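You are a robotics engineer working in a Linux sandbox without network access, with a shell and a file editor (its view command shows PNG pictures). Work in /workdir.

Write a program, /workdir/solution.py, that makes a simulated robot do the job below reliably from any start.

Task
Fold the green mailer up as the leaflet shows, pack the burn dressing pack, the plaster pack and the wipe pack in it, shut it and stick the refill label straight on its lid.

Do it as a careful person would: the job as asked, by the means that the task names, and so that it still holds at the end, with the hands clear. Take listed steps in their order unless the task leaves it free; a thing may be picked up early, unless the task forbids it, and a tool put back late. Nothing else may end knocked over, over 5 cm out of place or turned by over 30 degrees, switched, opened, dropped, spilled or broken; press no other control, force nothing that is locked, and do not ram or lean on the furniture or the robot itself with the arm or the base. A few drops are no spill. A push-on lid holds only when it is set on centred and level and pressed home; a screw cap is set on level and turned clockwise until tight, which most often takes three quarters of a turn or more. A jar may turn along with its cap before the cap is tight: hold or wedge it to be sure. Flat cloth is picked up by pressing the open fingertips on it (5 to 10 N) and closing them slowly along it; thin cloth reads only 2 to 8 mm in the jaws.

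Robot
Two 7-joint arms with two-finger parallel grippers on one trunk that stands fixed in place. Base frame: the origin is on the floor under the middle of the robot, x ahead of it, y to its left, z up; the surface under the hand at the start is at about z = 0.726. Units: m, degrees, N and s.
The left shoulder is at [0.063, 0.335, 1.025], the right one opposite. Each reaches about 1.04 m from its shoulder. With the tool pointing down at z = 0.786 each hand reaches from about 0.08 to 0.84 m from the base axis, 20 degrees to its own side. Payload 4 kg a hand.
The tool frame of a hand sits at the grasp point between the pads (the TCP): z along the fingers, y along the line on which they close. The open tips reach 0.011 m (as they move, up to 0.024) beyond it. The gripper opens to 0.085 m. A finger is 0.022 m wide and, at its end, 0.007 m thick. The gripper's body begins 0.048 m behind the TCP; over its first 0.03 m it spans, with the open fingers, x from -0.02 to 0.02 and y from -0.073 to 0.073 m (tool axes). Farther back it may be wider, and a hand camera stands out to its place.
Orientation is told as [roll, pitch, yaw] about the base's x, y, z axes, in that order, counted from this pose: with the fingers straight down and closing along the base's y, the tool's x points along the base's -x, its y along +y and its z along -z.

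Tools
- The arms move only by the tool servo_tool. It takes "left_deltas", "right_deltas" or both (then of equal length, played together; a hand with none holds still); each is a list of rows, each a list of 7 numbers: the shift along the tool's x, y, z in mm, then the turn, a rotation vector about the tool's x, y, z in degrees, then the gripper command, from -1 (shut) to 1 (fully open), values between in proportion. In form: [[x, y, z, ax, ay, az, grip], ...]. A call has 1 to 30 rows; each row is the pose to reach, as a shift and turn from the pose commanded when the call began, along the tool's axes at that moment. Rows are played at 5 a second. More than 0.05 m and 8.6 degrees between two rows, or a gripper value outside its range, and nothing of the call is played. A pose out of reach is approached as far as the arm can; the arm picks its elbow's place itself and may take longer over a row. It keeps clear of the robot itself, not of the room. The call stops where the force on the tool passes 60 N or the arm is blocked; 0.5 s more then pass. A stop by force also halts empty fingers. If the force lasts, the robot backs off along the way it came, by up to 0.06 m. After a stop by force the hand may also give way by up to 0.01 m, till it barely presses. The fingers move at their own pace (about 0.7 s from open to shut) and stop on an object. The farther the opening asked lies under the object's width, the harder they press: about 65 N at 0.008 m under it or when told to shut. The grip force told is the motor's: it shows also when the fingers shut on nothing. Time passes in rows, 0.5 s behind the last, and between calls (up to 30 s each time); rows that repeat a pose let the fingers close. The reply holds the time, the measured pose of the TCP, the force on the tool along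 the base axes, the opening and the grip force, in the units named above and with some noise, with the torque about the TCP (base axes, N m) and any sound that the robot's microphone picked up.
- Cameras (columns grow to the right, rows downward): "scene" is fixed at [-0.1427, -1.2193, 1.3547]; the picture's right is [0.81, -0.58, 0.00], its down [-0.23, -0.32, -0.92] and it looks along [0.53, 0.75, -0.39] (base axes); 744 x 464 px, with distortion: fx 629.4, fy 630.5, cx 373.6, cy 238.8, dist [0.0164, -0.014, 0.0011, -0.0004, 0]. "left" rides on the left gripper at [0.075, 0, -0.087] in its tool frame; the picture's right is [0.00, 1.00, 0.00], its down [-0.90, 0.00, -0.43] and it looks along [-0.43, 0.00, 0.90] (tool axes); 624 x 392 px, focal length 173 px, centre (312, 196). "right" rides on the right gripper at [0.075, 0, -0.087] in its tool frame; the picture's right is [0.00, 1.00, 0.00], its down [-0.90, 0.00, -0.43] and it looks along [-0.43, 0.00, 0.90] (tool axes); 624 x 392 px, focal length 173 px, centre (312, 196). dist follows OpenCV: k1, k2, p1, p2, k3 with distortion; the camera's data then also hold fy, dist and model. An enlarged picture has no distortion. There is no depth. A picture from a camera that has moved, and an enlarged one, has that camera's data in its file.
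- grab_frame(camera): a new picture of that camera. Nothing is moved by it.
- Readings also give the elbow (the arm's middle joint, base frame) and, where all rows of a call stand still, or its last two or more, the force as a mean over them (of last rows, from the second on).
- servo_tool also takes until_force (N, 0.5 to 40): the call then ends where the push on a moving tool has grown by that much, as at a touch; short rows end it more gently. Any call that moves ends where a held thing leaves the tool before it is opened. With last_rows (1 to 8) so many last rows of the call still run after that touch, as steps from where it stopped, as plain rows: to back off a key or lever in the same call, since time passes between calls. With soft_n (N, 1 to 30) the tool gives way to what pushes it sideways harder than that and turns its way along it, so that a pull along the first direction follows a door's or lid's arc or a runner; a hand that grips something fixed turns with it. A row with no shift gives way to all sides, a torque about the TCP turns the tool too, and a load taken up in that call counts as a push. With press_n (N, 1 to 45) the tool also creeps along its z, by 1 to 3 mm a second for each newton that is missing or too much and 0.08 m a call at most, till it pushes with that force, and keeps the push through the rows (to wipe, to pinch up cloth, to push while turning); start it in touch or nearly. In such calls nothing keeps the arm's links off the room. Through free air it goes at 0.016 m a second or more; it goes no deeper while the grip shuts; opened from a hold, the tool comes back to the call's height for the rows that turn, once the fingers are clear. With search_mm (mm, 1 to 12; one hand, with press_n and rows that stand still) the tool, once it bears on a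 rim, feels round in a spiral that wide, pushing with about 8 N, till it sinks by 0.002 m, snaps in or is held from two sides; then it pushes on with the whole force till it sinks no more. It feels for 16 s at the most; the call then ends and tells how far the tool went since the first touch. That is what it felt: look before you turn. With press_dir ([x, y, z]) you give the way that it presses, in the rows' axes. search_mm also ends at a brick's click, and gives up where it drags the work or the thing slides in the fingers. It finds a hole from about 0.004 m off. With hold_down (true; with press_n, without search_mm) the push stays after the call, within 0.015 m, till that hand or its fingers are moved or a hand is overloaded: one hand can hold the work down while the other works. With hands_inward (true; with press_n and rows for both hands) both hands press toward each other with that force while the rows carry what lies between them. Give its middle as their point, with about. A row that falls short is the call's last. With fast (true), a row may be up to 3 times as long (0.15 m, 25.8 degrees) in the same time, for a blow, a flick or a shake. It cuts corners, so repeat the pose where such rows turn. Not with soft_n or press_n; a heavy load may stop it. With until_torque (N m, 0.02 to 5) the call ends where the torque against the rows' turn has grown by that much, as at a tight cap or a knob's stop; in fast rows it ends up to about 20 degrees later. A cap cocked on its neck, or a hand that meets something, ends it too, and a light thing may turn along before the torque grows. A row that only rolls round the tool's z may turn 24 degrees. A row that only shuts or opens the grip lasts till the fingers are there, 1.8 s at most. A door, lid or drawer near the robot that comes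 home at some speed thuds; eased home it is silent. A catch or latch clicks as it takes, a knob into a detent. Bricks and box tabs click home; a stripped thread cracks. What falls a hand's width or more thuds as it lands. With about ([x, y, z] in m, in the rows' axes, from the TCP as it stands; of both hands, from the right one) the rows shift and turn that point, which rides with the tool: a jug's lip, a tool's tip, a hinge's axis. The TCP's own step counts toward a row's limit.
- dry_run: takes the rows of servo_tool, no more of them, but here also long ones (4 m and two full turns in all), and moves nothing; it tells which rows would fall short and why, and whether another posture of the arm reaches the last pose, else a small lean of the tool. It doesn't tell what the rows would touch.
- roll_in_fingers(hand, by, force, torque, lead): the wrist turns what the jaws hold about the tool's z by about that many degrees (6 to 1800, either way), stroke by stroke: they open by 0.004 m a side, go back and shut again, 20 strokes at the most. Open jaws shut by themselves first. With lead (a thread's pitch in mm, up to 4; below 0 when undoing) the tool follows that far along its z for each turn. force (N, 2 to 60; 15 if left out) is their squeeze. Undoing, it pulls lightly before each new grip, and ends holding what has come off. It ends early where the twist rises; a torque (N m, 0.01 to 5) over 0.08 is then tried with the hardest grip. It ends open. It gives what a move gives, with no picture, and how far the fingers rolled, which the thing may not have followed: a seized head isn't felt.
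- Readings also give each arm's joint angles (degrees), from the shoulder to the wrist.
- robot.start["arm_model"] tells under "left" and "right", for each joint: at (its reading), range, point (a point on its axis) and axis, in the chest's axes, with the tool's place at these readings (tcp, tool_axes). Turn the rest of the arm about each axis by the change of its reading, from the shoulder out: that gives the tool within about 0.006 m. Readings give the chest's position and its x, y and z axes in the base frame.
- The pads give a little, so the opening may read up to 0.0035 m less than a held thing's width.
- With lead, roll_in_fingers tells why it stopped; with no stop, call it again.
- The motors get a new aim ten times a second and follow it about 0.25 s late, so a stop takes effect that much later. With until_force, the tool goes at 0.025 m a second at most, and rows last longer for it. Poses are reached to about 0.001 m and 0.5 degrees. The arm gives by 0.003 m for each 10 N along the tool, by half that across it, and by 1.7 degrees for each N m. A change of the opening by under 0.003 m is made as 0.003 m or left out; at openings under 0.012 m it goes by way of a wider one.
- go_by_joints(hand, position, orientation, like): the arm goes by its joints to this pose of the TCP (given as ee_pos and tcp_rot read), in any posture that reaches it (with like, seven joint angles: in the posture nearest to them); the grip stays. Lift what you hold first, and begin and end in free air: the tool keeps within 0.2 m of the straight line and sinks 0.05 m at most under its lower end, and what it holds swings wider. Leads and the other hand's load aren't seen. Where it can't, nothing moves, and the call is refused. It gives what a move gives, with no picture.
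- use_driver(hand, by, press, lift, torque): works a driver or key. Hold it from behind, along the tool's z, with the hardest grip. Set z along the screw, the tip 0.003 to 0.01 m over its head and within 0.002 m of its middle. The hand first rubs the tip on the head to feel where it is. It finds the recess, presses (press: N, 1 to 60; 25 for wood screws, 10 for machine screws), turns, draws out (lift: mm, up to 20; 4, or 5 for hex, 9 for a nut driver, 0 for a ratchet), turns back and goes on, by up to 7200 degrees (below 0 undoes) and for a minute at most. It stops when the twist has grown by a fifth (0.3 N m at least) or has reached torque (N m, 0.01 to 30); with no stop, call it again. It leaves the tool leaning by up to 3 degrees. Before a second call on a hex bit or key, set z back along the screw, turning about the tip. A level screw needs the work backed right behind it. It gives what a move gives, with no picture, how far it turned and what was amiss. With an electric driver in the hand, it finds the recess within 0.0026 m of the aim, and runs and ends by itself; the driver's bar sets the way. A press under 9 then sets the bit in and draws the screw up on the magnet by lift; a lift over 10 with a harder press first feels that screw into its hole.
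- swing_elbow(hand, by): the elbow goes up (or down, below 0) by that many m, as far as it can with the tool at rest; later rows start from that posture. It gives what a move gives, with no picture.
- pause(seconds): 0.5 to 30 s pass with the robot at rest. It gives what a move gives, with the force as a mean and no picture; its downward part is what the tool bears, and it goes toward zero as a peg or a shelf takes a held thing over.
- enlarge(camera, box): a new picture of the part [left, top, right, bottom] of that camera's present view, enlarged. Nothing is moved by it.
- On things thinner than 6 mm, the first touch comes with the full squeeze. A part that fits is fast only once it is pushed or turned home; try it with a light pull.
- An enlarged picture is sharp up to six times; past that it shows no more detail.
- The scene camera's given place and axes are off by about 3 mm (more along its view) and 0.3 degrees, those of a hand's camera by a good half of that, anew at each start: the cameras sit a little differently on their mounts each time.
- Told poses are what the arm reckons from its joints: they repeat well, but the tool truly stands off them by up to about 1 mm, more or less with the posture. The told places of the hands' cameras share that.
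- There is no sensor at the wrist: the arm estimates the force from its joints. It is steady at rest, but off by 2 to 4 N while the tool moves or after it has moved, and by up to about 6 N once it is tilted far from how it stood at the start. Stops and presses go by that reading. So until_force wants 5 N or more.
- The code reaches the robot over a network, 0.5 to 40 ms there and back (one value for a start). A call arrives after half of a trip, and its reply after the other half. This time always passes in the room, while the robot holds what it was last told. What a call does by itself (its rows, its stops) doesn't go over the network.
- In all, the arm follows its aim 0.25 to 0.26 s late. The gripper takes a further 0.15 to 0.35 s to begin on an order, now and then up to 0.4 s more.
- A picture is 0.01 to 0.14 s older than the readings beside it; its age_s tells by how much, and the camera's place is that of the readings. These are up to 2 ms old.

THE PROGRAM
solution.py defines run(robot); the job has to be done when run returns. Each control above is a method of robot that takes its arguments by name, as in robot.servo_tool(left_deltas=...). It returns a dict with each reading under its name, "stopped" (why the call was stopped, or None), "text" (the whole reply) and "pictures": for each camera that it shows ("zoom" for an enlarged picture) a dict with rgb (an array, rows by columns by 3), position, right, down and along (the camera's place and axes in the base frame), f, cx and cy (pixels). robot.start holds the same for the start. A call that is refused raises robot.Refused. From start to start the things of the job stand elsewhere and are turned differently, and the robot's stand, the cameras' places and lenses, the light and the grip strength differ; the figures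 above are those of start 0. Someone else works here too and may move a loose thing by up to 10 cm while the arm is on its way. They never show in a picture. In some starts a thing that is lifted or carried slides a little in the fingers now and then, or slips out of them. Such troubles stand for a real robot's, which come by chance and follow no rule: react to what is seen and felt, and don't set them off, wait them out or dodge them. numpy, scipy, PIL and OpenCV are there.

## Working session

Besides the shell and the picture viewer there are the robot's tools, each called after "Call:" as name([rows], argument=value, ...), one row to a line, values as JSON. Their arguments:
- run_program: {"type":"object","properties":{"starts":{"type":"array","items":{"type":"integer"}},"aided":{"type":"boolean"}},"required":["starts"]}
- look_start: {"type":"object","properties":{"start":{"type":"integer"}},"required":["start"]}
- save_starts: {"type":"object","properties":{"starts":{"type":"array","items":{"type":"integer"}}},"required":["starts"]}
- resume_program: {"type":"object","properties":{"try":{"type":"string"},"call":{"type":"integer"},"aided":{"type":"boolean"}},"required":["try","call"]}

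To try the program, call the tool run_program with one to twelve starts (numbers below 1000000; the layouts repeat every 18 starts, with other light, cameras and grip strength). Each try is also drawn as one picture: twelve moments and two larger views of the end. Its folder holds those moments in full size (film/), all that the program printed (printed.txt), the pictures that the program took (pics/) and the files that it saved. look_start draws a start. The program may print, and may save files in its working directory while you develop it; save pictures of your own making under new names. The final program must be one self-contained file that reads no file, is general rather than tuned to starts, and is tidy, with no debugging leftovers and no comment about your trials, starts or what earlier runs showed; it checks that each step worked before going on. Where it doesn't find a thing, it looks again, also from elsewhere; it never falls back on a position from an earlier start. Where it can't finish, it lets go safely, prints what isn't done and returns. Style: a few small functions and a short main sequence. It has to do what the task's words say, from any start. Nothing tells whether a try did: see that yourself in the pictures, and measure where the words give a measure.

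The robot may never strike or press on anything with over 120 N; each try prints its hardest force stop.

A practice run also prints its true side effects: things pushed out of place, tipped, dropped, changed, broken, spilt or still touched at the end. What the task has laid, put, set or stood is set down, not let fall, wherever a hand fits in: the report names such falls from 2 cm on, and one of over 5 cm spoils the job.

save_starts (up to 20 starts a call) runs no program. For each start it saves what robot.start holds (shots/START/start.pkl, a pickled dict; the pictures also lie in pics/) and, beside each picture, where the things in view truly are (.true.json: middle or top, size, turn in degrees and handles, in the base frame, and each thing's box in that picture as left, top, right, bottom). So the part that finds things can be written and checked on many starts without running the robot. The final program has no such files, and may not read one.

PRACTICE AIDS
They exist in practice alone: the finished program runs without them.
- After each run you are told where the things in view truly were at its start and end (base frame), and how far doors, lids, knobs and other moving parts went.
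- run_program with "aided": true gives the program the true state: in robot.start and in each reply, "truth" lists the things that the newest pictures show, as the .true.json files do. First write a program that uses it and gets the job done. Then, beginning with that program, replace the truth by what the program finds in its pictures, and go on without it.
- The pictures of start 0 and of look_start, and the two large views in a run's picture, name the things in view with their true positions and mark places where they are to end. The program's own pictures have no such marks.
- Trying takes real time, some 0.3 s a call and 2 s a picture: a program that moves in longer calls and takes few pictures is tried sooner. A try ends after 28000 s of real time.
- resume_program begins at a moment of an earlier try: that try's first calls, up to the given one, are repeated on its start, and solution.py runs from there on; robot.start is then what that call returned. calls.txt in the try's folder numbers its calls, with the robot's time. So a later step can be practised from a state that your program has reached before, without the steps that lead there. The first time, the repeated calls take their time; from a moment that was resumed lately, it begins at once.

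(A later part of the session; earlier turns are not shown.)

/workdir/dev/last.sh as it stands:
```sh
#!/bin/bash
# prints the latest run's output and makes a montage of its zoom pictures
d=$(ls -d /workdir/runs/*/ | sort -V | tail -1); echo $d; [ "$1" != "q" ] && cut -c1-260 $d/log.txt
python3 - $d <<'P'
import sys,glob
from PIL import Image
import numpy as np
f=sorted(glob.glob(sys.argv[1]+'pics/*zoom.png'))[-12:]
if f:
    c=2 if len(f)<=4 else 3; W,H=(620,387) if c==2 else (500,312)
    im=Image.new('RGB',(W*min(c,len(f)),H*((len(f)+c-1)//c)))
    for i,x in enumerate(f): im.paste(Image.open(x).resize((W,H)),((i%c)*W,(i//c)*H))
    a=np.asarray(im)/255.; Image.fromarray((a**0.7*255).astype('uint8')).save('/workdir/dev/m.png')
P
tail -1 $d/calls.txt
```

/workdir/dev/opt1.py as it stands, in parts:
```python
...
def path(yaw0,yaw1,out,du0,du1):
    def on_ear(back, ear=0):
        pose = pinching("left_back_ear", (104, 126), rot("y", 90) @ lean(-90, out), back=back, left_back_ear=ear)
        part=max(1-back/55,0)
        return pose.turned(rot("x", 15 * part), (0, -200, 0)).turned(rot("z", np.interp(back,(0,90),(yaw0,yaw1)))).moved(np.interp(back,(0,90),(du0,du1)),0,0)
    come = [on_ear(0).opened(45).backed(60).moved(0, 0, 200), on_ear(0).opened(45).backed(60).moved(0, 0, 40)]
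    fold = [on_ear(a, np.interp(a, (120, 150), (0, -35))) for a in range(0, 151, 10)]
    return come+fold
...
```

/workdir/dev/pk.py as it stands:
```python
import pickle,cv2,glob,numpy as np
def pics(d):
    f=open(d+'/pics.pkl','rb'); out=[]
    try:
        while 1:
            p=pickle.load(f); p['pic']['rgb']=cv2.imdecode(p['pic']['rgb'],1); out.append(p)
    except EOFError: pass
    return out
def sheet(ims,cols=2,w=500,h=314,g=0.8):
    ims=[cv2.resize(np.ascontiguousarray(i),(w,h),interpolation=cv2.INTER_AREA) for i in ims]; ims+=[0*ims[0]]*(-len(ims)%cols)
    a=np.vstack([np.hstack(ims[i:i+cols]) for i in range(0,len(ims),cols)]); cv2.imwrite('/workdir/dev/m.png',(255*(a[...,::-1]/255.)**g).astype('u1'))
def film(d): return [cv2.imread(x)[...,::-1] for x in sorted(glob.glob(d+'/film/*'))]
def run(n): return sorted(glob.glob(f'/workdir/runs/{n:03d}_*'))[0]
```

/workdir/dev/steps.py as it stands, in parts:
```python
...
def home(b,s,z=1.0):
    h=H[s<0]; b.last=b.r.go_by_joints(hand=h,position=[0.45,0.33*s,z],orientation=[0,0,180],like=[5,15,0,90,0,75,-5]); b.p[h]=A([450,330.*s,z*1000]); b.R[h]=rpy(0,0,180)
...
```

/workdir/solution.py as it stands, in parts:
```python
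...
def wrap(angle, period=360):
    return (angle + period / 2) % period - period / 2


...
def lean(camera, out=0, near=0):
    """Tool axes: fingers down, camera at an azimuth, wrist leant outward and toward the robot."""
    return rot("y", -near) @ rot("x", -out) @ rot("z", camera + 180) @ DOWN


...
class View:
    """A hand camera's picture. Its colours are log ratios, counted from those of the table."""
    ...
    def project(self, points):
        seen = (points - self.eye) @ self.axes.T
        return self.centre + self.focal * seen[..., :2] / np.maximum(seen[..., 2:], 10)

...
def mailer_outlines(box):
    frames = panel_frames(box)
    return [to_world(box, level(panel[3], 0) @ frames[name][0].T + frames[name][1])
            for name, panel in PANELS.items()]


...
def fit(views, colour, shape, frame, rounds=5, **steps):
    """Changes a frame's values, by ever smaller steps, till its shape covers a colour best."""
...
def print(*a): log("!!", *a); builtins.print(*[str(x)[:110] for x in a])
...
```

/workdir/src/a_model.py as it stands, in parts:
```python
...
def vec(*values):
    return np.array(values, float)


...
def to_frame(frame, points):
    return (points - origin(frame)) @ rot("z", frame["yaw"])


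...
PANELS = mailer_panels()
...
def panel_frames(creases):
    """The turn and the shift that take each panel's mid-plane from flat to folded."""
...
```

View /workdir/runs/047_start12/film.png

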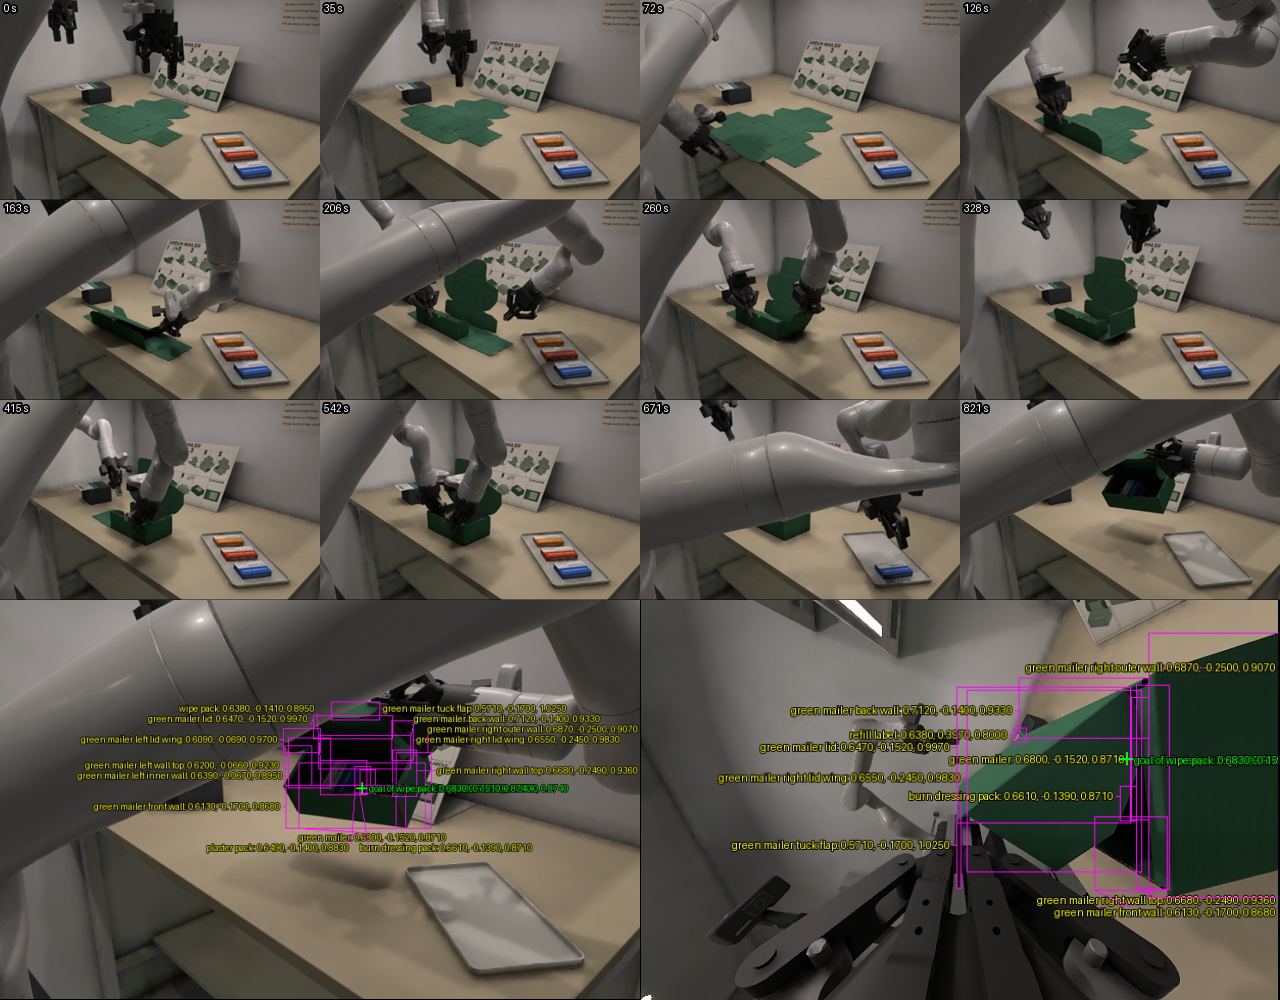

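```bash
cd /workdir && dev/last.sh | sed -n '/== fold the left ears/,$p' | grep -v 'hold_front\|leave_front\|/approach' | cut -c1-200
```

```text
== fold the left ears in after call 160
166 fold_ears/carry:774 t397 R[-62,-45,42]F[1,1,5]g2.8/66 box[600,-27,0,0] 
168 f/fold_ears:798 t402 L[-93,139,106]F[-1,1,0]g0.0/56 box[600,-27,0,0] 
169 f/fold_ears:799 t409 L[-41,53,36]F[0,0,0]g0.0/56 box[599,-27,0,0] lfe=172
170 f/fold_ears:799 t415 L[60,196,76]F[-3,2,1]g0.0/57 box[600,-27,0,0] 
171 f/fold_ears:799 t422 L[20,81,26]F[-1,1,0]g0.0/57 box[600,-28,0,0] lbe=122 lfe=96
172 f/fold_ears:799 t428 L[18,137,40]F[-2,2,0]g0.0/57 box[600,-27,0,0] lbe=93 lfe=88 riw=94
173 f/fold_ears:799 t430 L[4,180,83]F[-2,0,0]g0.0/57 box[600,-27,0,0] 
174 f/fold_ears:800 t432 L[-20,229,310]F[-3,1,0]g0.0/57 box[600,-27,0,0] lid=-1
  LOOK err [-1.5, 0.5, -0.2, 0.0] front=93/90 back=87/88 left_front_ear=116/88 left_back_ear=110/93 0s
== raise the left wall after call 181
188 f/raise_side:831 t450 L[-24,247,154]F[-1,1,1]g44.9/0 box[599,-27,0,0] 
189 f/raise_side:832 t452 R[-61,-55,56]F[1,-2,1]g2.8/66 box[598,-32,0,18] 
190 raise_side/pinch:344 t453 L[-21,243,110]F[-2,2,0]g44.9/0 box[598,-32,0,18] 
191 raise_side/pinch:345 t455 L[-12,212,100]F[-2,2,1]g44.9/0 box[598,-33,0,18] 
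192 raise_side/pinch:346 t457 L[-11,212,100]F[-2,2,1]g2.8/66 box[598,-33,0,18] liw=0 lwt=0
193 f/raise_side:834 t462 L[-11,92,126]F[0,4,1]g3.2/66 R[-62,-45,42]F[1,-4,2]g2.8/66 box[599,-29,0,0] liw=1 low=90 lwt=4
194 f/raise_side:835 t466 box[599,-29,0,0] 
195 f/raise_side:836 t468 L[-12,166,107]F[0,1,2]g2.8/65 box[599,-28,0,0] liw=0 low=57 lwt=1
196 raise_side/release:356 t470 L[-12,164,106]F[-2,1,0]g40.0/0 box[598,-27,0,0] low=50 lwt=0
197 raise_side/release:357 t471 L[-22,185,139]F[-3,0,0]g40.0/0 box[598,-27,0,0] lwt=1
198 f/raise_side:838 t472 L[-20,231,309]F[-1,1,-1]g0.0/57 box[598,-27,0,0] lfe=92
  LOOK err [-2.3, -0.6, -0.2, 0.0] front=94/90 back=87/88 left_outer=48/48 0s
== roll the left wall in after call 205
212 f/roll_side:876 t492 L[-12,196,62]F[-2,0,0]g63.9/0 box[595,-27,0,0] low=50
213 f/roll_side:877 t498 L[-12,79,37]F[-1,5,5]g45.3/3 box[596,-28,0,0] lfe=93 liw=29 low=90 lwt=99
214 f/roll_side:877 t502 L[-11,96,20]F[-3,2,9]g9.7/24 box[596,-28,0,0] lbe=90 lfe=90 liw=108 lwt=72
215 f/roll_side:878 t505 L[-9,94,20]F[-1,0,-1]g22.3/0 box[595,-27,0,0] liw=100 lwt=79
216 f/roll_side:879 t509 L[-20,229,310]F[-1,1,0]g0.0/57 box[596,-27,0,0] lid=0
  LOOK err [-4.4, 0.6, -0.2, 0.5] front=95/90 back=87/88 left_outer=91/90 left_top=152/79 left_inner=-2/100 1s
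!! Trying to roll the left wall in: the side wall's tabs are not home.
  LOOK err [-4.1, 0.2, -0.2, 0.3] front=95/90 back=87/88 left_front_ear=88/90 left_back_ear=81/90 left_outer=90/90 left_top=154/79 left_inner=29/100 right_front_ear=-11/90 right_back_ear=86/90 right_o
== roll the left wall in after call 227
234 f/roll_side:876 t532 L[-12,197,62]F[-2,2,0]g63.9/0 box[591,-26,0,0] 
235 f/roll_side:877 t538 L[-11,79,35]F[0,3,1]g45.3/0 box[591,-26,0,0] liw=99 lwt=80 >> heard: click, click
236 f/roll_side:877 t542 L[-11,96,14]F[-1,0,0]g9.2/30 box[591,-26,0,0] lwt=81
237 f/roll_side:878 t546 L[-9,94,19]F[-1,1,-1]g22.3/0 box[591,-26,0,0] liw=98
238 f/roll_side:879 t550 L[-20,231,309]F[-2,0,0]g0.0/56 box[591,-26,0,0] B=90
  LOOK err [-10.0, 0.4, -0.2, 0.8] front=100/90 back=87/90 left_outer=91/90 left_top=98/81 left_inner=91/98 1s
== set the box straight after call 245
251 centre_box/carry:774 t567 R[-62,-46,42]F[2,-1,5]g2.8/65 box[620,0,0,0] 
  LOOK err [-10.5, 1.5, -0.2, 0.0]  0s
== pack the burn dressing pack after call 258
260 overview/jaws:311 t579 R[-100,-400,349]F[2,1,1]g0.0/56 box[620,0,0,0] 
263 f/put_in:950 t587 R[72,-375,80]F[2,1,3]g74.1/1 box[620,0,0,0] 
265 f/put_in:955 t589 R[73,-374,36]F[2,0,1]g74.1/0 box[620,0,0,0] 
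266 f/put_in:956 t590 R[73,-374,10]F[1,-1,2]g74.1/0 box[620,0,0,0] 
267 grip_lightly/jaws:311 t592 R[74,-375,8]F[2,0,3]g58.9/1 box[620,0,0,0]  dressing[691,-375,737,144,0] plaster[740,-309,737,142,0] wipe[641,-445,737,146,0] tray[691,-377,732,144,0]
268 grip_lightly/jaws:311 t593 R[75,-375,8]F[2,0,5]g50.8/9 box[620,0,0,0]  dressing[693,-374,737,144,0] plaster[741,-308,737,142,0] wipe[642,-444,737,146,0] tray[693,-375,732,144,0]
269 f/put_in:958 t596 R[73,-374,93]F[1,0,2]g50.8/8 box[620,0,0,0]  dressing[691,-372,822,144,0]
270 f/put_in:959 t601 R[-9,2,87]F[1,0,-1]g50.8/9 box[620,0,0,0]  dressing[608,1,816,180,0]
271 f/put_in:960 t604 R[-9,1,16]F[2,-2,4]g50.4/8 box[620,0,0,0]  dressing[609,2,747,180,13]
272 f/put_in:961 t605 R[-9,2,8]F[2,2,4]g50.4/8 box[620,0,0,0]  dressing[608,2,739,180,4]
273 put_in/jaws:311 t607 R[-10,1,11]F[1,1,1]g65.1/0 box[620,0,0,0]  dressing[608,2,736,180,0]
274 f/put_in:964 t610 R[-41,2,136]F[2,0,1]g65.1/0 box[620,0,0,0] 
276 f/put_in:968 t612 R[-55,-228,206]F[1,2,0]g65.1/0 box[620,0,0,0] 
== pack the plaster pack after call 276
278 overview/jaws:311 t618 R[-99,-400,343]F[2,-1,1]g0.0/57 box[620,0,0,0] 
281 f/put_in:950 t623 R[120,-309,80]F[2,0,1]g74.1/0 box[620,0,0,0] 
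283 f/put_in:955 t624 R[123,-309,35]F[2,-1,1]g74.1/0 box[620,0,0,0] 
284 f/put_in:956 t626 R[122,-309,10]F[1,1,2]g74.1/0 box[620,0,0,0] 
285 grip_lightly/jaws:311 t627 R[124,-310,8]F[4,1,3]g57.3/1 box[620,0,0,0]  plaster[741,-310,737,142,0] wipe[640,-448,737,146,0] tray[691,-380,732,144,0]
286 grip_lightly/jaws:311 t629 R[125,-310,8]F[2,-1,5]g49.9/1 box[620,0,0,0]  plaster[743,-309,737,142,0] wipe[644,-445,737,146,0] tray[693,-378,732,144,0]
287 grip_lightly/jaws:311 t630 R[124,-310,9]F[2,-2,1]g55.9/0 box[620,0,0,0] 
288 grip_lightly/jaws:311 t632 R[124,-310,8]F[1,0,1]g49.2/1 box[620,0,0,0] 
289 grip_lightly/jaws:311 t634 R[124,-310,9]F[1,0,0]g55.2/0 box[620,0,0,0] 
290 grip_lightly/jaws:311 t635 R[124,-310,8]F[1,-1,2]g48.8/3 box[620,0,0,0] 
291 grip_lightly/jaws:311 t637 R[124,-310,8]F[2,1,1]g54.5/0 box[620,0,0,0] 
292 grip_lightly/jaws:311 t638 R[125,-310,8]F[2,-1,1]g48.3/4 box[620,0,0,0]  wipe[646,-444,737,146,0] tray[695,-377,732,144,0]
293 f/put_in:958 t640 R[122,-309,95]F[0,0,0]g48.3/4 box[620,0,0,0]  plaster[740,-308,824,142,0]
294 f/put_in:959 t644 R[-9,2,86]F[3,0,0]g48.3/4 box[620,0,0,0]  plaster[609,2,815,180,0]
295 f/put_in:960 t647 R[-9,1,30]F[1,0,0]g48.3/4 box[620,0,0,0]  plaster[609,2,760,180,0]
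296 f/put_in:961 t648 R[-10,2,23]F[3,1,0]g48.3/5 box[620,0,0,0]  plaster[609,2,752,180,0]
297 put_in/jaws:311 t649 R[-10,1,26]F[2,0,1]g62.1/0 box[620,0,0,0]  plaster[609,1,752,180,0]
298 f/put_in:964 t651 R[-41,2,137]F[1,2,1]g62.1/0 box[620,0,0,0] 
300 f/put_in:968 t654 R[-55,-229,207]F[3,0,2]g62.1/0 box[620,0,0,0] 
== pack the wipe pack after call 300
302 overview/jaws:311 t658 R[-99,-400,344]F[2,-1,1]g0.0/57 box[620,0,0,0] 
305 f/put_in:950 t663 R[26,-445,80]F[4,-1,4]g74.7/0 box[620,0,0,0] 
307 f/put_in:955 t664 R[25,-444,35]F[2,-1,0]g74.7/0 box[620,0,0,0] 
308 f/put_in:956 t666 R[25,-445,10]F[3,0,1]g74.7/0 box[620,0,0,0] 
309 grip_lightly/jaws:311 t667 R[26,-446,8]F[2,-1,4]g60.7/0 box[620,0,0,0]  wipe[647,-444,737,146,0] tray[698,-375,732,144,0]
310 grip_lightly/jaws:311 t669 R[27,-446,8]F[2,-1,5]g52.4/8 box[620,0,0,0]  wipe[646,-445,737,145,0]
311 f/put_in:958 t671 R[24,-445,95]F[2,0,0]g54.7/0 box[620,0,0,0]  wipe[644,-444,737,147,0]
!! Trying to pack the wipe pack: the hold slipped.
312 let_go/release:356 t672 R[25,-444,94]F[1,-1,2]g74.7/0 box[620,0,0,0] 
313 let_go/release:357 t673 R[6,-433,150]F[3,2,1]g74.7/0 box[620,0,0,0] 
314 attempt/let_go:371 t676 R[6,-432,309]F[3,0,0]g74.7/0 box[620,0,0,0] 
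  LOOK err [-10.1, 1.5, -0.2, 0.4] front=135/90 back=87/90 left_front_ear=120/90 left_back_ear=91/90 left_outer=97/90 left_top=98/82 left_inner=91/98 right_front_ear=37/90 right_back_ear=79/90 right_o
== pack the wipe pack after call 318
320 overview/jaws:311 t681 R[-98,-400,340]F[1,0,2]g0.0/54 box[620,0,0,0] 
323 f/put_in:950 t686 R[24,-444,80]F[0,1,1]g74.3/0 box[620,0,0,0] 
325 f/put_in:955 t687 R[25,-444,35]F[2,-1,0]g74.3/0 box[620,0,0,0] 
326 f/put_in:956 t689 R[25,-444,10]F[4,0,2]g74.3/0 box[620,0,0,0] 
327 grip_lightly/jaws:311 t690 R[27,-445,8]F[2,2,5]g60.5/1 box[620,0,0,0]  wipe[643,-445,737,147,0] tray[697,-378,732,144,0]
328 grip_lightly/jaws:311 t692 R[27,-446,8]F[3,1,7]g54.1/0 box[620,0,0,0]  wipe[645,-444,737,147,0] tray[699,-376,732,144,0]
329 grip_lightly/jaws:311 t693 R[26,-445,9]F[2,0,0]g60.0/0 box[620,0,0,0]  wipe[644,-444,737,147,0] tray[698,-376,732,144,0]
330 grip_lightly/jaws:311 t695 R[27,-446,8]F[2,-1,0]g53.1/0 box[620,0,0,0] 
331 grip_lightly/jaws:311 t696 R[27,-446,9]F[1,0,1]g59.1/0 box[620,0,0,0]  wipe[645,-445,737,147,0]
332 grip_lightly/jaws:311 t698 R[27,-446,8]F[1,0,1]g52.9/2 box[620,0,0,0]  wipe[645,-444,737,147,0] tray[699,-376,732,144,0]
333 grip_lightly/jaws:311 t699 R[26,-446,9]F[0,1,1]g58.4/0 box[620,0,0,0] 
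334 grip_lightly/jaws:311 t701 R[27,-446,8]F[1,-1,2]g52.4/4 box[620,0,0,0]  wipe[645,-445,737,147,0]
335 f/put_in:958 t702 R[26,-445,95]F[2,0,1]g52.4/4 box[620,0,0,0]  wipe[644,-444,824,147,0]
336 f/put_in:959 t707 R[-9,2,86]F[4,0,0]g52.4/4 box[620,0,0,0]  wipe[608,2,815,-179,0]
337 f/put_in:960 t709 R[-9,2,47]F[0,1,2]g52.4/4 box[620,0,0,0]  wipe[609,2,776,-179,0]
338 f/put_in:961 t710 R[-9,2,39]F[2,0,2]g52.4/4 box[620,0,0,0]  wipe[609,2,768,-179,0]
339 put_in/jaws:311 t712 R[-10,2,42]F[2,0,2]g66.0/0 box[620,0,0,0] 
340 f/put_in:964 t713 R[-40,1,136]F[2,0,2]g66.0/0 box[620,0,0,0] 
342 f/put_in:968 t716 R[-53,-228,206]F[3,2,2]g66.0/0 box[620,0,0,0] 
== fold the lid's wings after call 342
345 f/fold_wings:986 t735 L[50,186,213]F[-1,0,0]g49.7/0 R[52,-182,211]F[2,-1,0]g49.9/0 box[620,0,0,0] 
346 fold_wings/pinch:344 t736 L[51,133,186]F[-2,2,1]g49.7/0 R[52,-130,185]F[2,0,2]g49.9/0 box[620,0,0,0] 
347 fold_wings/pinch:345 t738 L[50,125,152]F[0,0,0]g49.7/0 R[52,-121,151]F[2,-1,1]g49.9/0 box[620,0,0,0] 
348 fold_wings/pinch:346 t741 L[60,125,152]F[0,-1,1]g2.8/65 R[61,-122,151]F[0,0,0]g2.8/65 box[611,1,0,0] llw=0 lid=0 dressing[601,2,736,-180,0] plaster[601,2,752,-180,0] wipe[601,2,768,-179,0]
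349 f/fold_wings:988 t749 L[-30,87,94]F[-2,-2,3]g2.8/65 R[-25,-88,96]F[3,4,3]g2.8/65 box[612,1,-1,0] llw=90 rlw=89 dressing[600,2,736,179,0] plaster[597,2,752,180,0] wipe[597,2,768,-180,0]
350 f/fold_wings:989 t757 box[612,1,-1,0]  plaster[597,2,752,179,0] wipe[598,2,768,-180,0]
351 fold_wings/release:356 t759 L[-30,87,94]F[-1,0,0]g22.1/0 R[-25,-87,94]F[2,1,2]g22.1/0 box[612,1,-1,0] llw=86 rlw=86 dressing[600,3,736,179,0] plaster[597,2,752,180,0] wipe[597,2,768,-180,0]
352 fold_wings/release:357 t760 L[-58,87,109]F[-1,0,0]g22.1/0 R[-53,-87,108]F[1,2,0]g22.1/0 box[612,1,-1,0] 
353 f/fold_wings:991 t764 L[-28,230,309]F[1,0,0]g0.0/56 R[-16,-230,309]F[0,1,1]g0.0/56 box[612,1,-1,0] lid=27
  LOOK err [10.2, 2.9, -0.2, 1.8] lid=38/27 0s
== shut the lid after call 357
360 f/shut_lid:1018 t783 L[43,33,120]F[0,0,0]g0.0/56 box[606,1,1,0] B=91 llw=87 lid=30 dressing[595,2,736,-179,0] plaster[593,2,752,-179,0] wipe[593,2,768,-179,0]
361 f/shut_lid:1019 t785 R[-23,-156,170]F[0,-3,3]g60.5/0 box[606,2,1,0]  wipe[593,2,768,-178,0]
362 shut_lid/pinch:344 t786 R[-23,-96,170]F[1,2,3]g60.5/0 box[606,2,1,0] 
363 shut_lid/pinch:345 t788 R[-23,-67,170]F[1,-1,4]g60.5/0 box[606,2,1,0] 
364 shut_lid/pinch:346 t790 R[-24,-66,170]F[2,0,2]g3.2/66 box[607,2,1,0] llw=88 lid=39 rlw=88 tuck=5 dressing[596,3,736,-178,0] plaster[594,2,752,-178,0] wipe[594,2,768,-178,0]
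365 f/shut_lid:1021 t796 L[-38,37,118]F[0,4,24]g0.0/61 R[-102,-61,89]F[4,0,-2]g3.2/65 box[676,-3,1,34] llw=89 lid=75 riw=92 rlw=89 rwt=87 tuck=66 dressing[660,-1,770,-175,34] plaster[648,-1,781,-175,3
366 shut_lid/release:356 t799 R[-102,-60,90]F[6,-1,-1]g8.5/9 box[676,-3,1,31] lid=76 rlw=90 tuck=54 dressing[661,-2,769,-176,31] plaster[649,-1,780,-176,31] wipe[638,0,793,-176,31]
367 shut_lid/release:357 t800 R[-98,-60,92]F[7,15,3]g8.7/11 box[668,-21,3,28] rlw=88 rwt=88 dressing[653,-20,767,-174,28] plaster[642,-20,779,-174,28] wipe[632,-19,792,-174,28]
368 f/shut_lid:1023 t803 R[-90,-53,309]F[0,-1,2]g2.8/40 box[679,-152,15,30] lid=22 riw=91 rlw=82 tuck=51 dressing[660,-139,873,-163,30] plaster[648,-140,885,-163,30] wipe[637,-141,897,-163,30]
369 f/shut_lid:1024 t805 L[-5,196,69]F[-2,0,1]g0.0/56 box[679,-153,15,31]  dressing[660,-139,873,-163,31] plaster[648,-140,884,-163,31] wipe[638,-141,897,-163,31]
370 f/shut_lid:1025 t812 L[-60,178,87]F[-1,0,-1]g0.0/56 box[680,-153,15,31] rlw=81 dressing[660,-139,872,-163,31] plaster[649,-140,884,-163,31] wipe[638,-141,896,-163,31]
371 f/shut_lid:1025 t813 L[-60,178,102]F[0,0,0]g0.0/56 box[680,-153,15,31] llw=83 dressing[661,-139,872,-163,31] plaster[649,-140,883,-163,31]
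372 f/shut_lid:1026 t815 L[22,394,309]F[-1,0,-1]g0.0/56 box[680,-152,15,32] B=90 dressing[661,-139,872,-163,32] plaster[649,-140,883,-163,32] wipe[638,-141,895,-163,32]
  LOOK err [-34.5, -128.7, -106.2, 60.8] lid=-10/22 1s
!! Trying to shut the lid: the lid is not shut.
  LOOK err [-39.8, -130.9, -106.2, 67.5] front=269/90 back=95/90 lid=-6/22 tuck=6/51 left_front_ear=120/90 left_back_ear=226/90 left_outer=185/90 left_top=38/82 left_inner=95/98 left_wing=218/83 right
== shut the lid after call 388
!! Trying to shut the lid: go_by_joints was refused: it found no way there; nothing moved.
  LOOK err [-39.4, -129.8, -106.2, 67.0] front=244/90 back=95/90 lid=-4/22 tuck=4/51 left_front_ear=61/90 left_back_ear=230/90 left_outer=178/90 left_top=33/82 left_inner=97/98 left_wing=272/83 right_
== shut the lid after call 393
!! Trying to shut the lid: go_by_joints was refused: it found no way there; nothing moved.
  LOOK err [-39.4, -129.8, -105.2, 67.0] front=244/90 back=95/90 lid=-4/22 tuck=4/51 left_front_ear=61/90 left_back_ear=230/90 left_outer=176/90 left_top=29/82 left_inner=97/98 left_wing=272/83 right_
== shut the lid after call 398
!! Trying to shut the lid: go_by_joints was refused: it found no way there; nothing moved.
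  LOOK err [-39.4, -129.8, -105.2, 67.0] front=243/90 back=95/90 lid=-4/22 tuck=4/51 left_front_ear=61/90 left_back_ear=230/90 left_outer=176/90 left_top=29/82 left_inner=97/98 left_wing=272/83 right_
== shut the lid after call 403
!! Trying to shut the lid: go_by_joints was refused: it found no way there; nothing moved.
!! Stopped, as a step keeps failing. Not done: shut the lid
400 820.6 s enlarge
```

```bash
cd /workdir
cat > dev/lk.py <<'P'
import sys; sys.path.insert(0,'/workdir/dev')
from pk import *
src=open('/workdir/solution.py').read().split('# ======== DEV HOOK')[0]; _run=run; exec(compile(src,'solution.py','exec')); run=_run
TN = dict(front="front wall", back="back wall", lid="lid", tuck="tuck flap", **{f"{h}_{a}": f"{h} {b}" for h in ("left", "right") for a, b in (("front_ear", "front ear"), ("back_ear", "back ear"), ("outer", "outer wall"), ("top", "wall top"), ("inner", "inner wall"), ("wing", "lid wing"))})
def looks(d):
    P=pics(d); z=[p['T']['green mailer']['foot_top_z'][0] for p in P if 'green mailer' in p['T']][0]*1000-.5; P=[p for p in P if 'look' in p['who']]; out=[]
    for i in range(0,len(P)-3,4):
        T=P[i+3]['T']; t=T['green mailer']
        box=dict(x=t['centre'][0]*1000,y=t['centre'][1]*1000,z=z,yaw=wrap(t['yaw']+90),**{k:T.get('green mailer '+n,{}).get('now',0) for k,n in TN.items()})
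        out.append((P[i]['n'],box,[View(P[j+1]['pic'],z,View(P[j]['pic'],z).tint) for j in (i,i+2)],[P[j+1]['pic']['rgb'] for j in (i,i+2)]))
    return out
def draw(view,rgb,outs,score=None):
    im=np.ascontiguousarray(rgb.copy()) if score is None else np.dstack([(view.scores[score]*100+120).astype('u1')]*3).copy()
    for o in outs: cv2.polylines(im,[(view.project(o)*16).round().astype('i4')],True,(255,0,0),1,cv2.LINE_AA,4)
    return im
P
python3 - <<'P'
import sys; sys.path.insert(0,'/workdir/dev')
from lk import *
L=looks(run(47)); ims=[]
for n,box,views,rgb in L:
    f=fit(views,'green',mailer_outlines,box); print(n,np.round([f[k]-box[k] for k in('x','y','yaw')],1))
    if n in(255,354): ims+=[draw(v,r,mailer_outlines(box),s) for v,r in zip(views,rgb) for s in (None,'green')]
sheet(ims,4,470,340)
P
```

```text
10 [ 0.8  0.  -0.4]
21 [ 0.4  0.4 -0.8]
25 [ 0.4  0.  -0.8]
39 [ 1.5 -1.1 -0.4]
64 [ 0.4 -0.4  0.4]
85 [ 1.5 -1.5  0. ]
109 [ 0.4 -0.4 -0.8]
131 [ 0.  -0.4  0. ]
135 [0.  0.4 0. ]
157 [-0.8 -0.4 -0.6]
178 [-1.1  0.4 -0.2]
202 [-1.5  0.8  0.2]
220 [-2.2  0.4  0.4]
224 [-1.9  0.8  0.4]
242 [-2.6  1.1  0.8]
255 [-2.2  1.9  0.2]
315 [-2.2  1.9  0. ]
354 [-3.8  0.8  0. ]
373 [-15.   -3.   62.6]
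377 [-24. -48.  51.]
381 [-21.4 -97.5  43.5]
385 [-18.  -90.   42.8]
390 [-19.5 -90.   41.2]
395 [-21.  -90.   44.1]
400 [-18.  -87.   40.9]
```

View /workdir/dev/m.png

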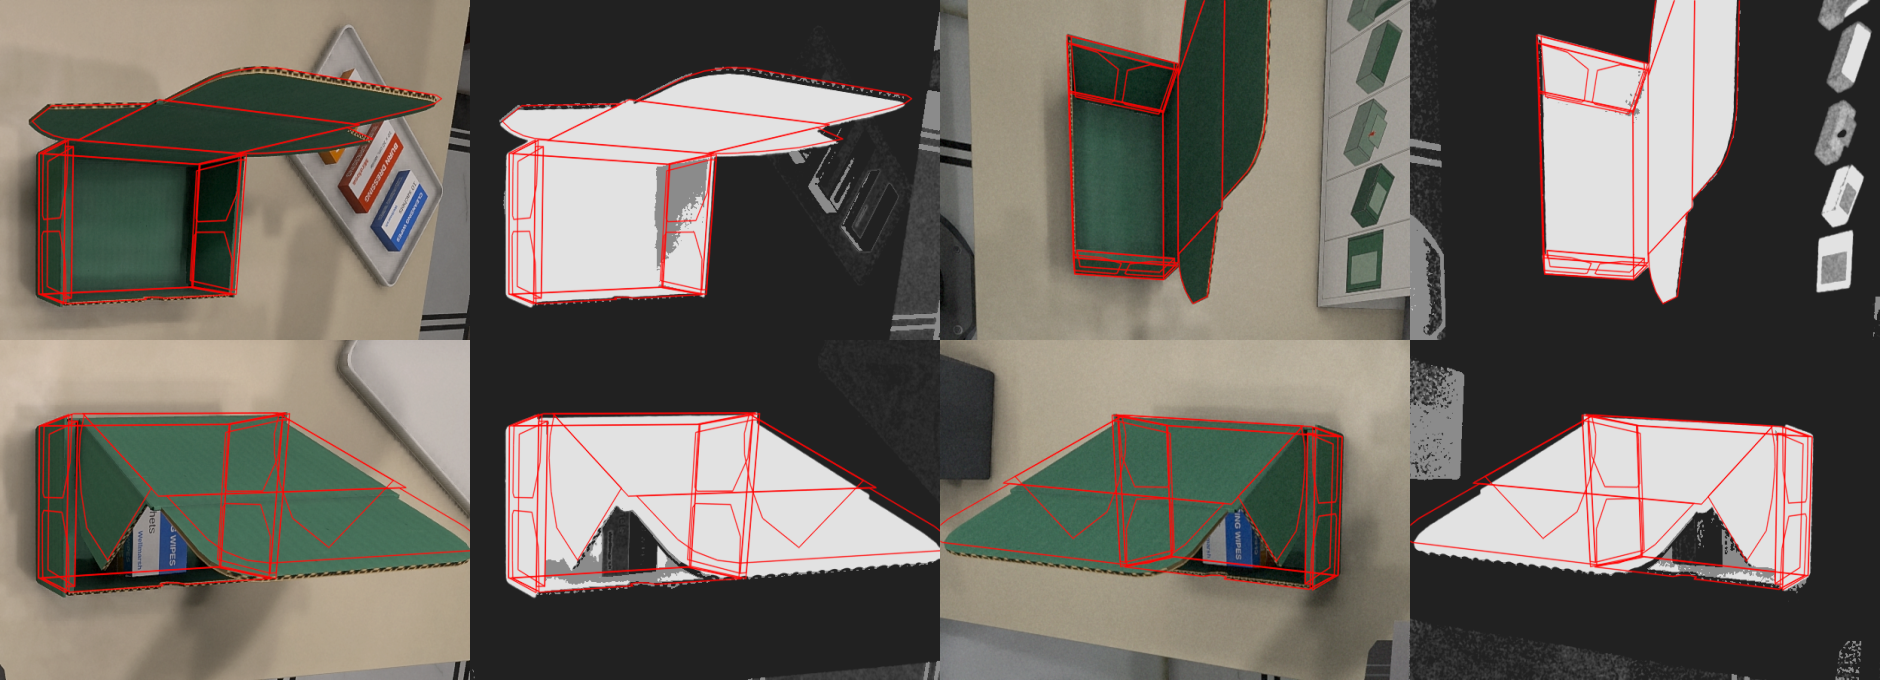

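```bash
cd /workdir && python3 - <<'P'
import sys; sys.path.insert(0,'/workdir/dev')
import lk
from lk import *
L=looks(run(47))
P=pics(run(47))
for n in (255,354):
    T=[p for p in P if p['n']==n+3][0]['T']; box=[l for l in L if l[0]==n][0][1]; print({k:round(v,1) for k,v in box.items()})
    fr=panel_frames(box)
    for k,nm in TN.items():
        t=T['green mailer '+nm]; o=np.array(PANELS[k][3]); c=(o.min(0)+o.max(0))/2
        print(k,np.round(to_frame(box,vec(*t['centre'])*1000),1),np.round(fr[k][0]@vec(*c,0)+fr[k][1],1),np.round(vec(*t['foot_top_z'])*1000-box['z'],1),t['size'])
P
```

```text
{'x': 620.0, 'y': 0.0, 'z': 724.5, 'yaw': 0.0, 'front': 90.4, 'back': 89.6, 'lid': -0.2, 'tuck': 0.0, 'left_front_ear': 89.6, 'left_back_ear': 89.6, 'left_outer': 89.7, 'left_top': 81.5, 'left_inner': 97.9, 'left_wing': 1.2, 'right_front_ear': 89.6, 'right_back_ear': 89.5, 'right_outer': 89.6, 'right_top': 85.1, 'right_inner': 94.3, 'right_wing': 0.0}Traceback (most recent call last):
  File "<stdin>", line 11, in <module>
KeyError: 'foot_top_z'
```

```bash
cd /workdir && python3 - <<'P'
import sys; sys.path.insert(0,'/workdir/dev')
import lk
from lk import *
L=looks(run(47))
P=pics(run(47))
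for n in (10,255,354):
    T=[p for p in P if p['n']==n+3][0]['T']; box=[l for l in L if l[0]==n][0][1]; print(n,box['lid'],box['tuck'],box['back'],T['green mailer'])
    fr=panel_frames(box)
    for k,nm in list(TN.items())[:10]:
        t=T['green mailer '+nm]; o=np.array(PANELS[k][3]); c=(o.min(0)+o.max(0))/2
        print(k,np.round(to_frame(box,vec(*t['centre'])*1000),1),np.round(fr[k][0]@vec(*c,0)+fr[k][1],1))
P
```

```text
10 -0.0 0 -0.0 {'name': 'green mailer', 'centre': [0.617, 0.078, 0.726], 'size': [0.196, 0.123, 0.003], 'yaw': -88.0, 'tilt': 0, 'foot_top_z': [0.725, 0.728]}
front [-95.    0.3   1.5] [-96.    0.    1.5]
back [96.  -0.4  1.5] [95.9  0.   1.5]
lid [191.1  -0.7   1.5] [190.2   0.    1.5]Traceback (most recent call last):
  File "<stdin>", line 10, in <module>
KeyError: 'green mailer tuck flap'
```

```bash
cd /workdir && python3 - <<'P'
import sys; sys.path.insert(0,'/workdir/dev')
import lk
from lk import *
L=looks(run(47))
P=pics(run(47))
for n in (39,255,354):
    T=[p for p in P if p['n']==n+3][0]['T']; box=[l for l in L if l[0]==n][0][1]; print(n,box['lid'],box['tuck'],box['back'],T['green mailer']['yaw'])
    fr=panel_frames(box)
    for k,nm in list(TN.items())[:10]:
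        t=T.get('green mailer '+nm); o=np.array(PANELS[k][3]); c=(o.min(0)+o.max(0))/2
        if t: print(k,np.round(to_frame(box,vec(*t['centre'])*1000),1),np.round(fr[k][0]@vec(*c,0)+fr[k][1],1))
P
```

```text
39 -0.0 0 0.0 -86.0
front [-67.1   0.7  35.5] [-67.7   0.   35. ]
back [97.2 -0.8  1.5] [95.9  0.   1.5]
lid [191.4  -1.4   1.5] [190.2   0.    1.5]
left_front_ear [-67.6 123.   34.5] [-68.2 123.2  34.4]
left_back_ear [ 94.8 122.7   2.5] [ 95.5 123.2   1.9]
left_outer [  0.3 133.3   2.5] [  0.  132.8   1.7]
left_top [  1.  171.4   2.5] [  0.  170.8   2. ]
left_inner [  0.5 208.5   2.5] [  0.  206.9   2.3]
left_wing [192.3 111.9   1.5] [186.8 116.5   1.5]
255 -0.2 0.0 89.6 -90.0
front [-61.    1.   36.5] [-61.8   0.   35.5]
back [62.   0.  36.5] [61.7  0.  35.9]
lid [ 63.    0.  130.5] [ 62.6   0.  130.1]
tuck [ 63.    0.  221.5] [ 63.6   0.  221.2]
left_front_ear [-33.   96.   34.5] [-33.5  95.2  34.8]
left_back_ear [ 5.  70.  35.5] [33.5 95.2 35.7]
left_outer [ 0.  99.  36.5] [ 0.  98.6 35.9]
left_top [ 0.  96.  71.5] [ 0.  95.3 70.9]
left_inner [ 0.  92.  37.5] [ 0.  91.3 38.9]
left_wing [ 62.  113.  131.5] [ 62.  116.5 126.8]
354 27.3 -0.0 89.6 -91.0
front [-53.   -0.9  36.5] [-61.8   0.   35.5]
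back [70.   0.2 36.5] [61.7  0.  35.9]
lid [ 31.    0.5 123.5] [ 34.9   0.  123.7]
tuck [-1.200e+01 -2.000e-01  2.035e+02] [ -6.3   0.  204.9]
left_front_ear [-34.7  95.4  34.5] [-33.5  95.2  34.8]
left_back_ear [31.3 95.6 34.5] [33.5 95.2 35.7]
left_outer [-0.7 99.  36.5] [ 0.  98.6 35.9]
left_top [-0.7 95.  71.5] [ 0.  95.4 70.9]
left_inner [-0.6 92.  37.5] [ 0.  91.3 38.9]
left_wing [  7.4  89.1 111.5] [ 10.2  89.  107.3]
```

```bash
cd /workdir && python3 - <<'P'
import sys,time; sys.path.insert(0,'/workdir/dev')
import lk
from lk import *
L=looks(run(47))[:18]
L[-1][1]['back']=91.5
oc=View.cover
def cover(self,colour,outlines):
    out=[]
    for o in outlines:
        n=np.linalg.svd(o-o[0])[2][2]; out.append(o+n*np.sign((self.eye-o[0])@n)*TH)
    return oc(self,colour,out)
View.cover=cover
free={39:['front'],64:['front','back'],85:['front','back'],109:['front','back','right_outer'],354:['lid'],202:['left_outer'],255:['lid'],242:['lid']}
for n,box,views,rgb in L:
    o=[]
    for TH in (0,1.5):
        t=time.time(); f=fit(views,'green',mailer_outlines,{**box,'x':box['x']+2.2},6,**dict.fromkeys(free.get(n,[]),16)); o+=[np.round([f[k]-box[k] for k in('x','y','yaw',*free.get(n,[]))],1)]
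    print(n,*o,round(time.time()-t,1))
P
```

```text
10 [ 0.5  0.4 -0.4] [ 0.3  0.  -0.4] 0.1
21 [ 0.5  0.4 -0.7] [ 0.1 -0.4 -0.6] 0.1
25 [ 0.5  0.2 -0.8] [-0.   0.  -0.8] 0.1
39 [ 0.7 -0.8 -0.3  2. ] [ 1.1 -1.1 -0.4  0. ] 0.2
64 [0.1 0.2 0.3 3.5 0.5] [-0.2  0.   0.4  2.5  0. ] 0.2
85 [ 0.7 -1.5  0.   3.   0. ] [ 1.5 -1.5 -0.2  1.   0. ] 0.2
109 [-0.  -0.8 -0.8  3.   0.   0.5] [ 0.7 -0.8 -0.8  1.   0.   0. ] 0.2
131 [-0.4 -0.9  0. ] [ 1.1 -0.9  0.4] 0.1
135 [-0.  0.  0.] [ 1.1 -0.4  0.2] 0.1
157 [-0.6 -0.4 -0.7] [ 0.7  0.  -0.4] 0.1
178 [-1.4  1.1 -0.2] [-0.2  1.3  0.2] 0.1
202 [-1.5  0.6  0.4  0. ] [-0.   2.1  0.2  0. ] 0.2
220 [-2.3  1.1  0.4] [-0.8  1.1  0.4] 0.1
224 [-1.7  0.8  0.4] [-0.4  0.6  0.3] 0.1
242 [-2.5  1.1  0.8  0. ] [-1.2  0.9  0.7  0. ] 0.2
255 [-1.9  0.9  0.1  0. ] [-0.6  1.1  0.   0. ] 0.2
315 [-2.3  2.4  0. ] [-0.8  1.5  0.2] 0.1
354 [1.5 1.1 0.6 0. ] [0.3 0.8 0.3 0. ] 0.2
```

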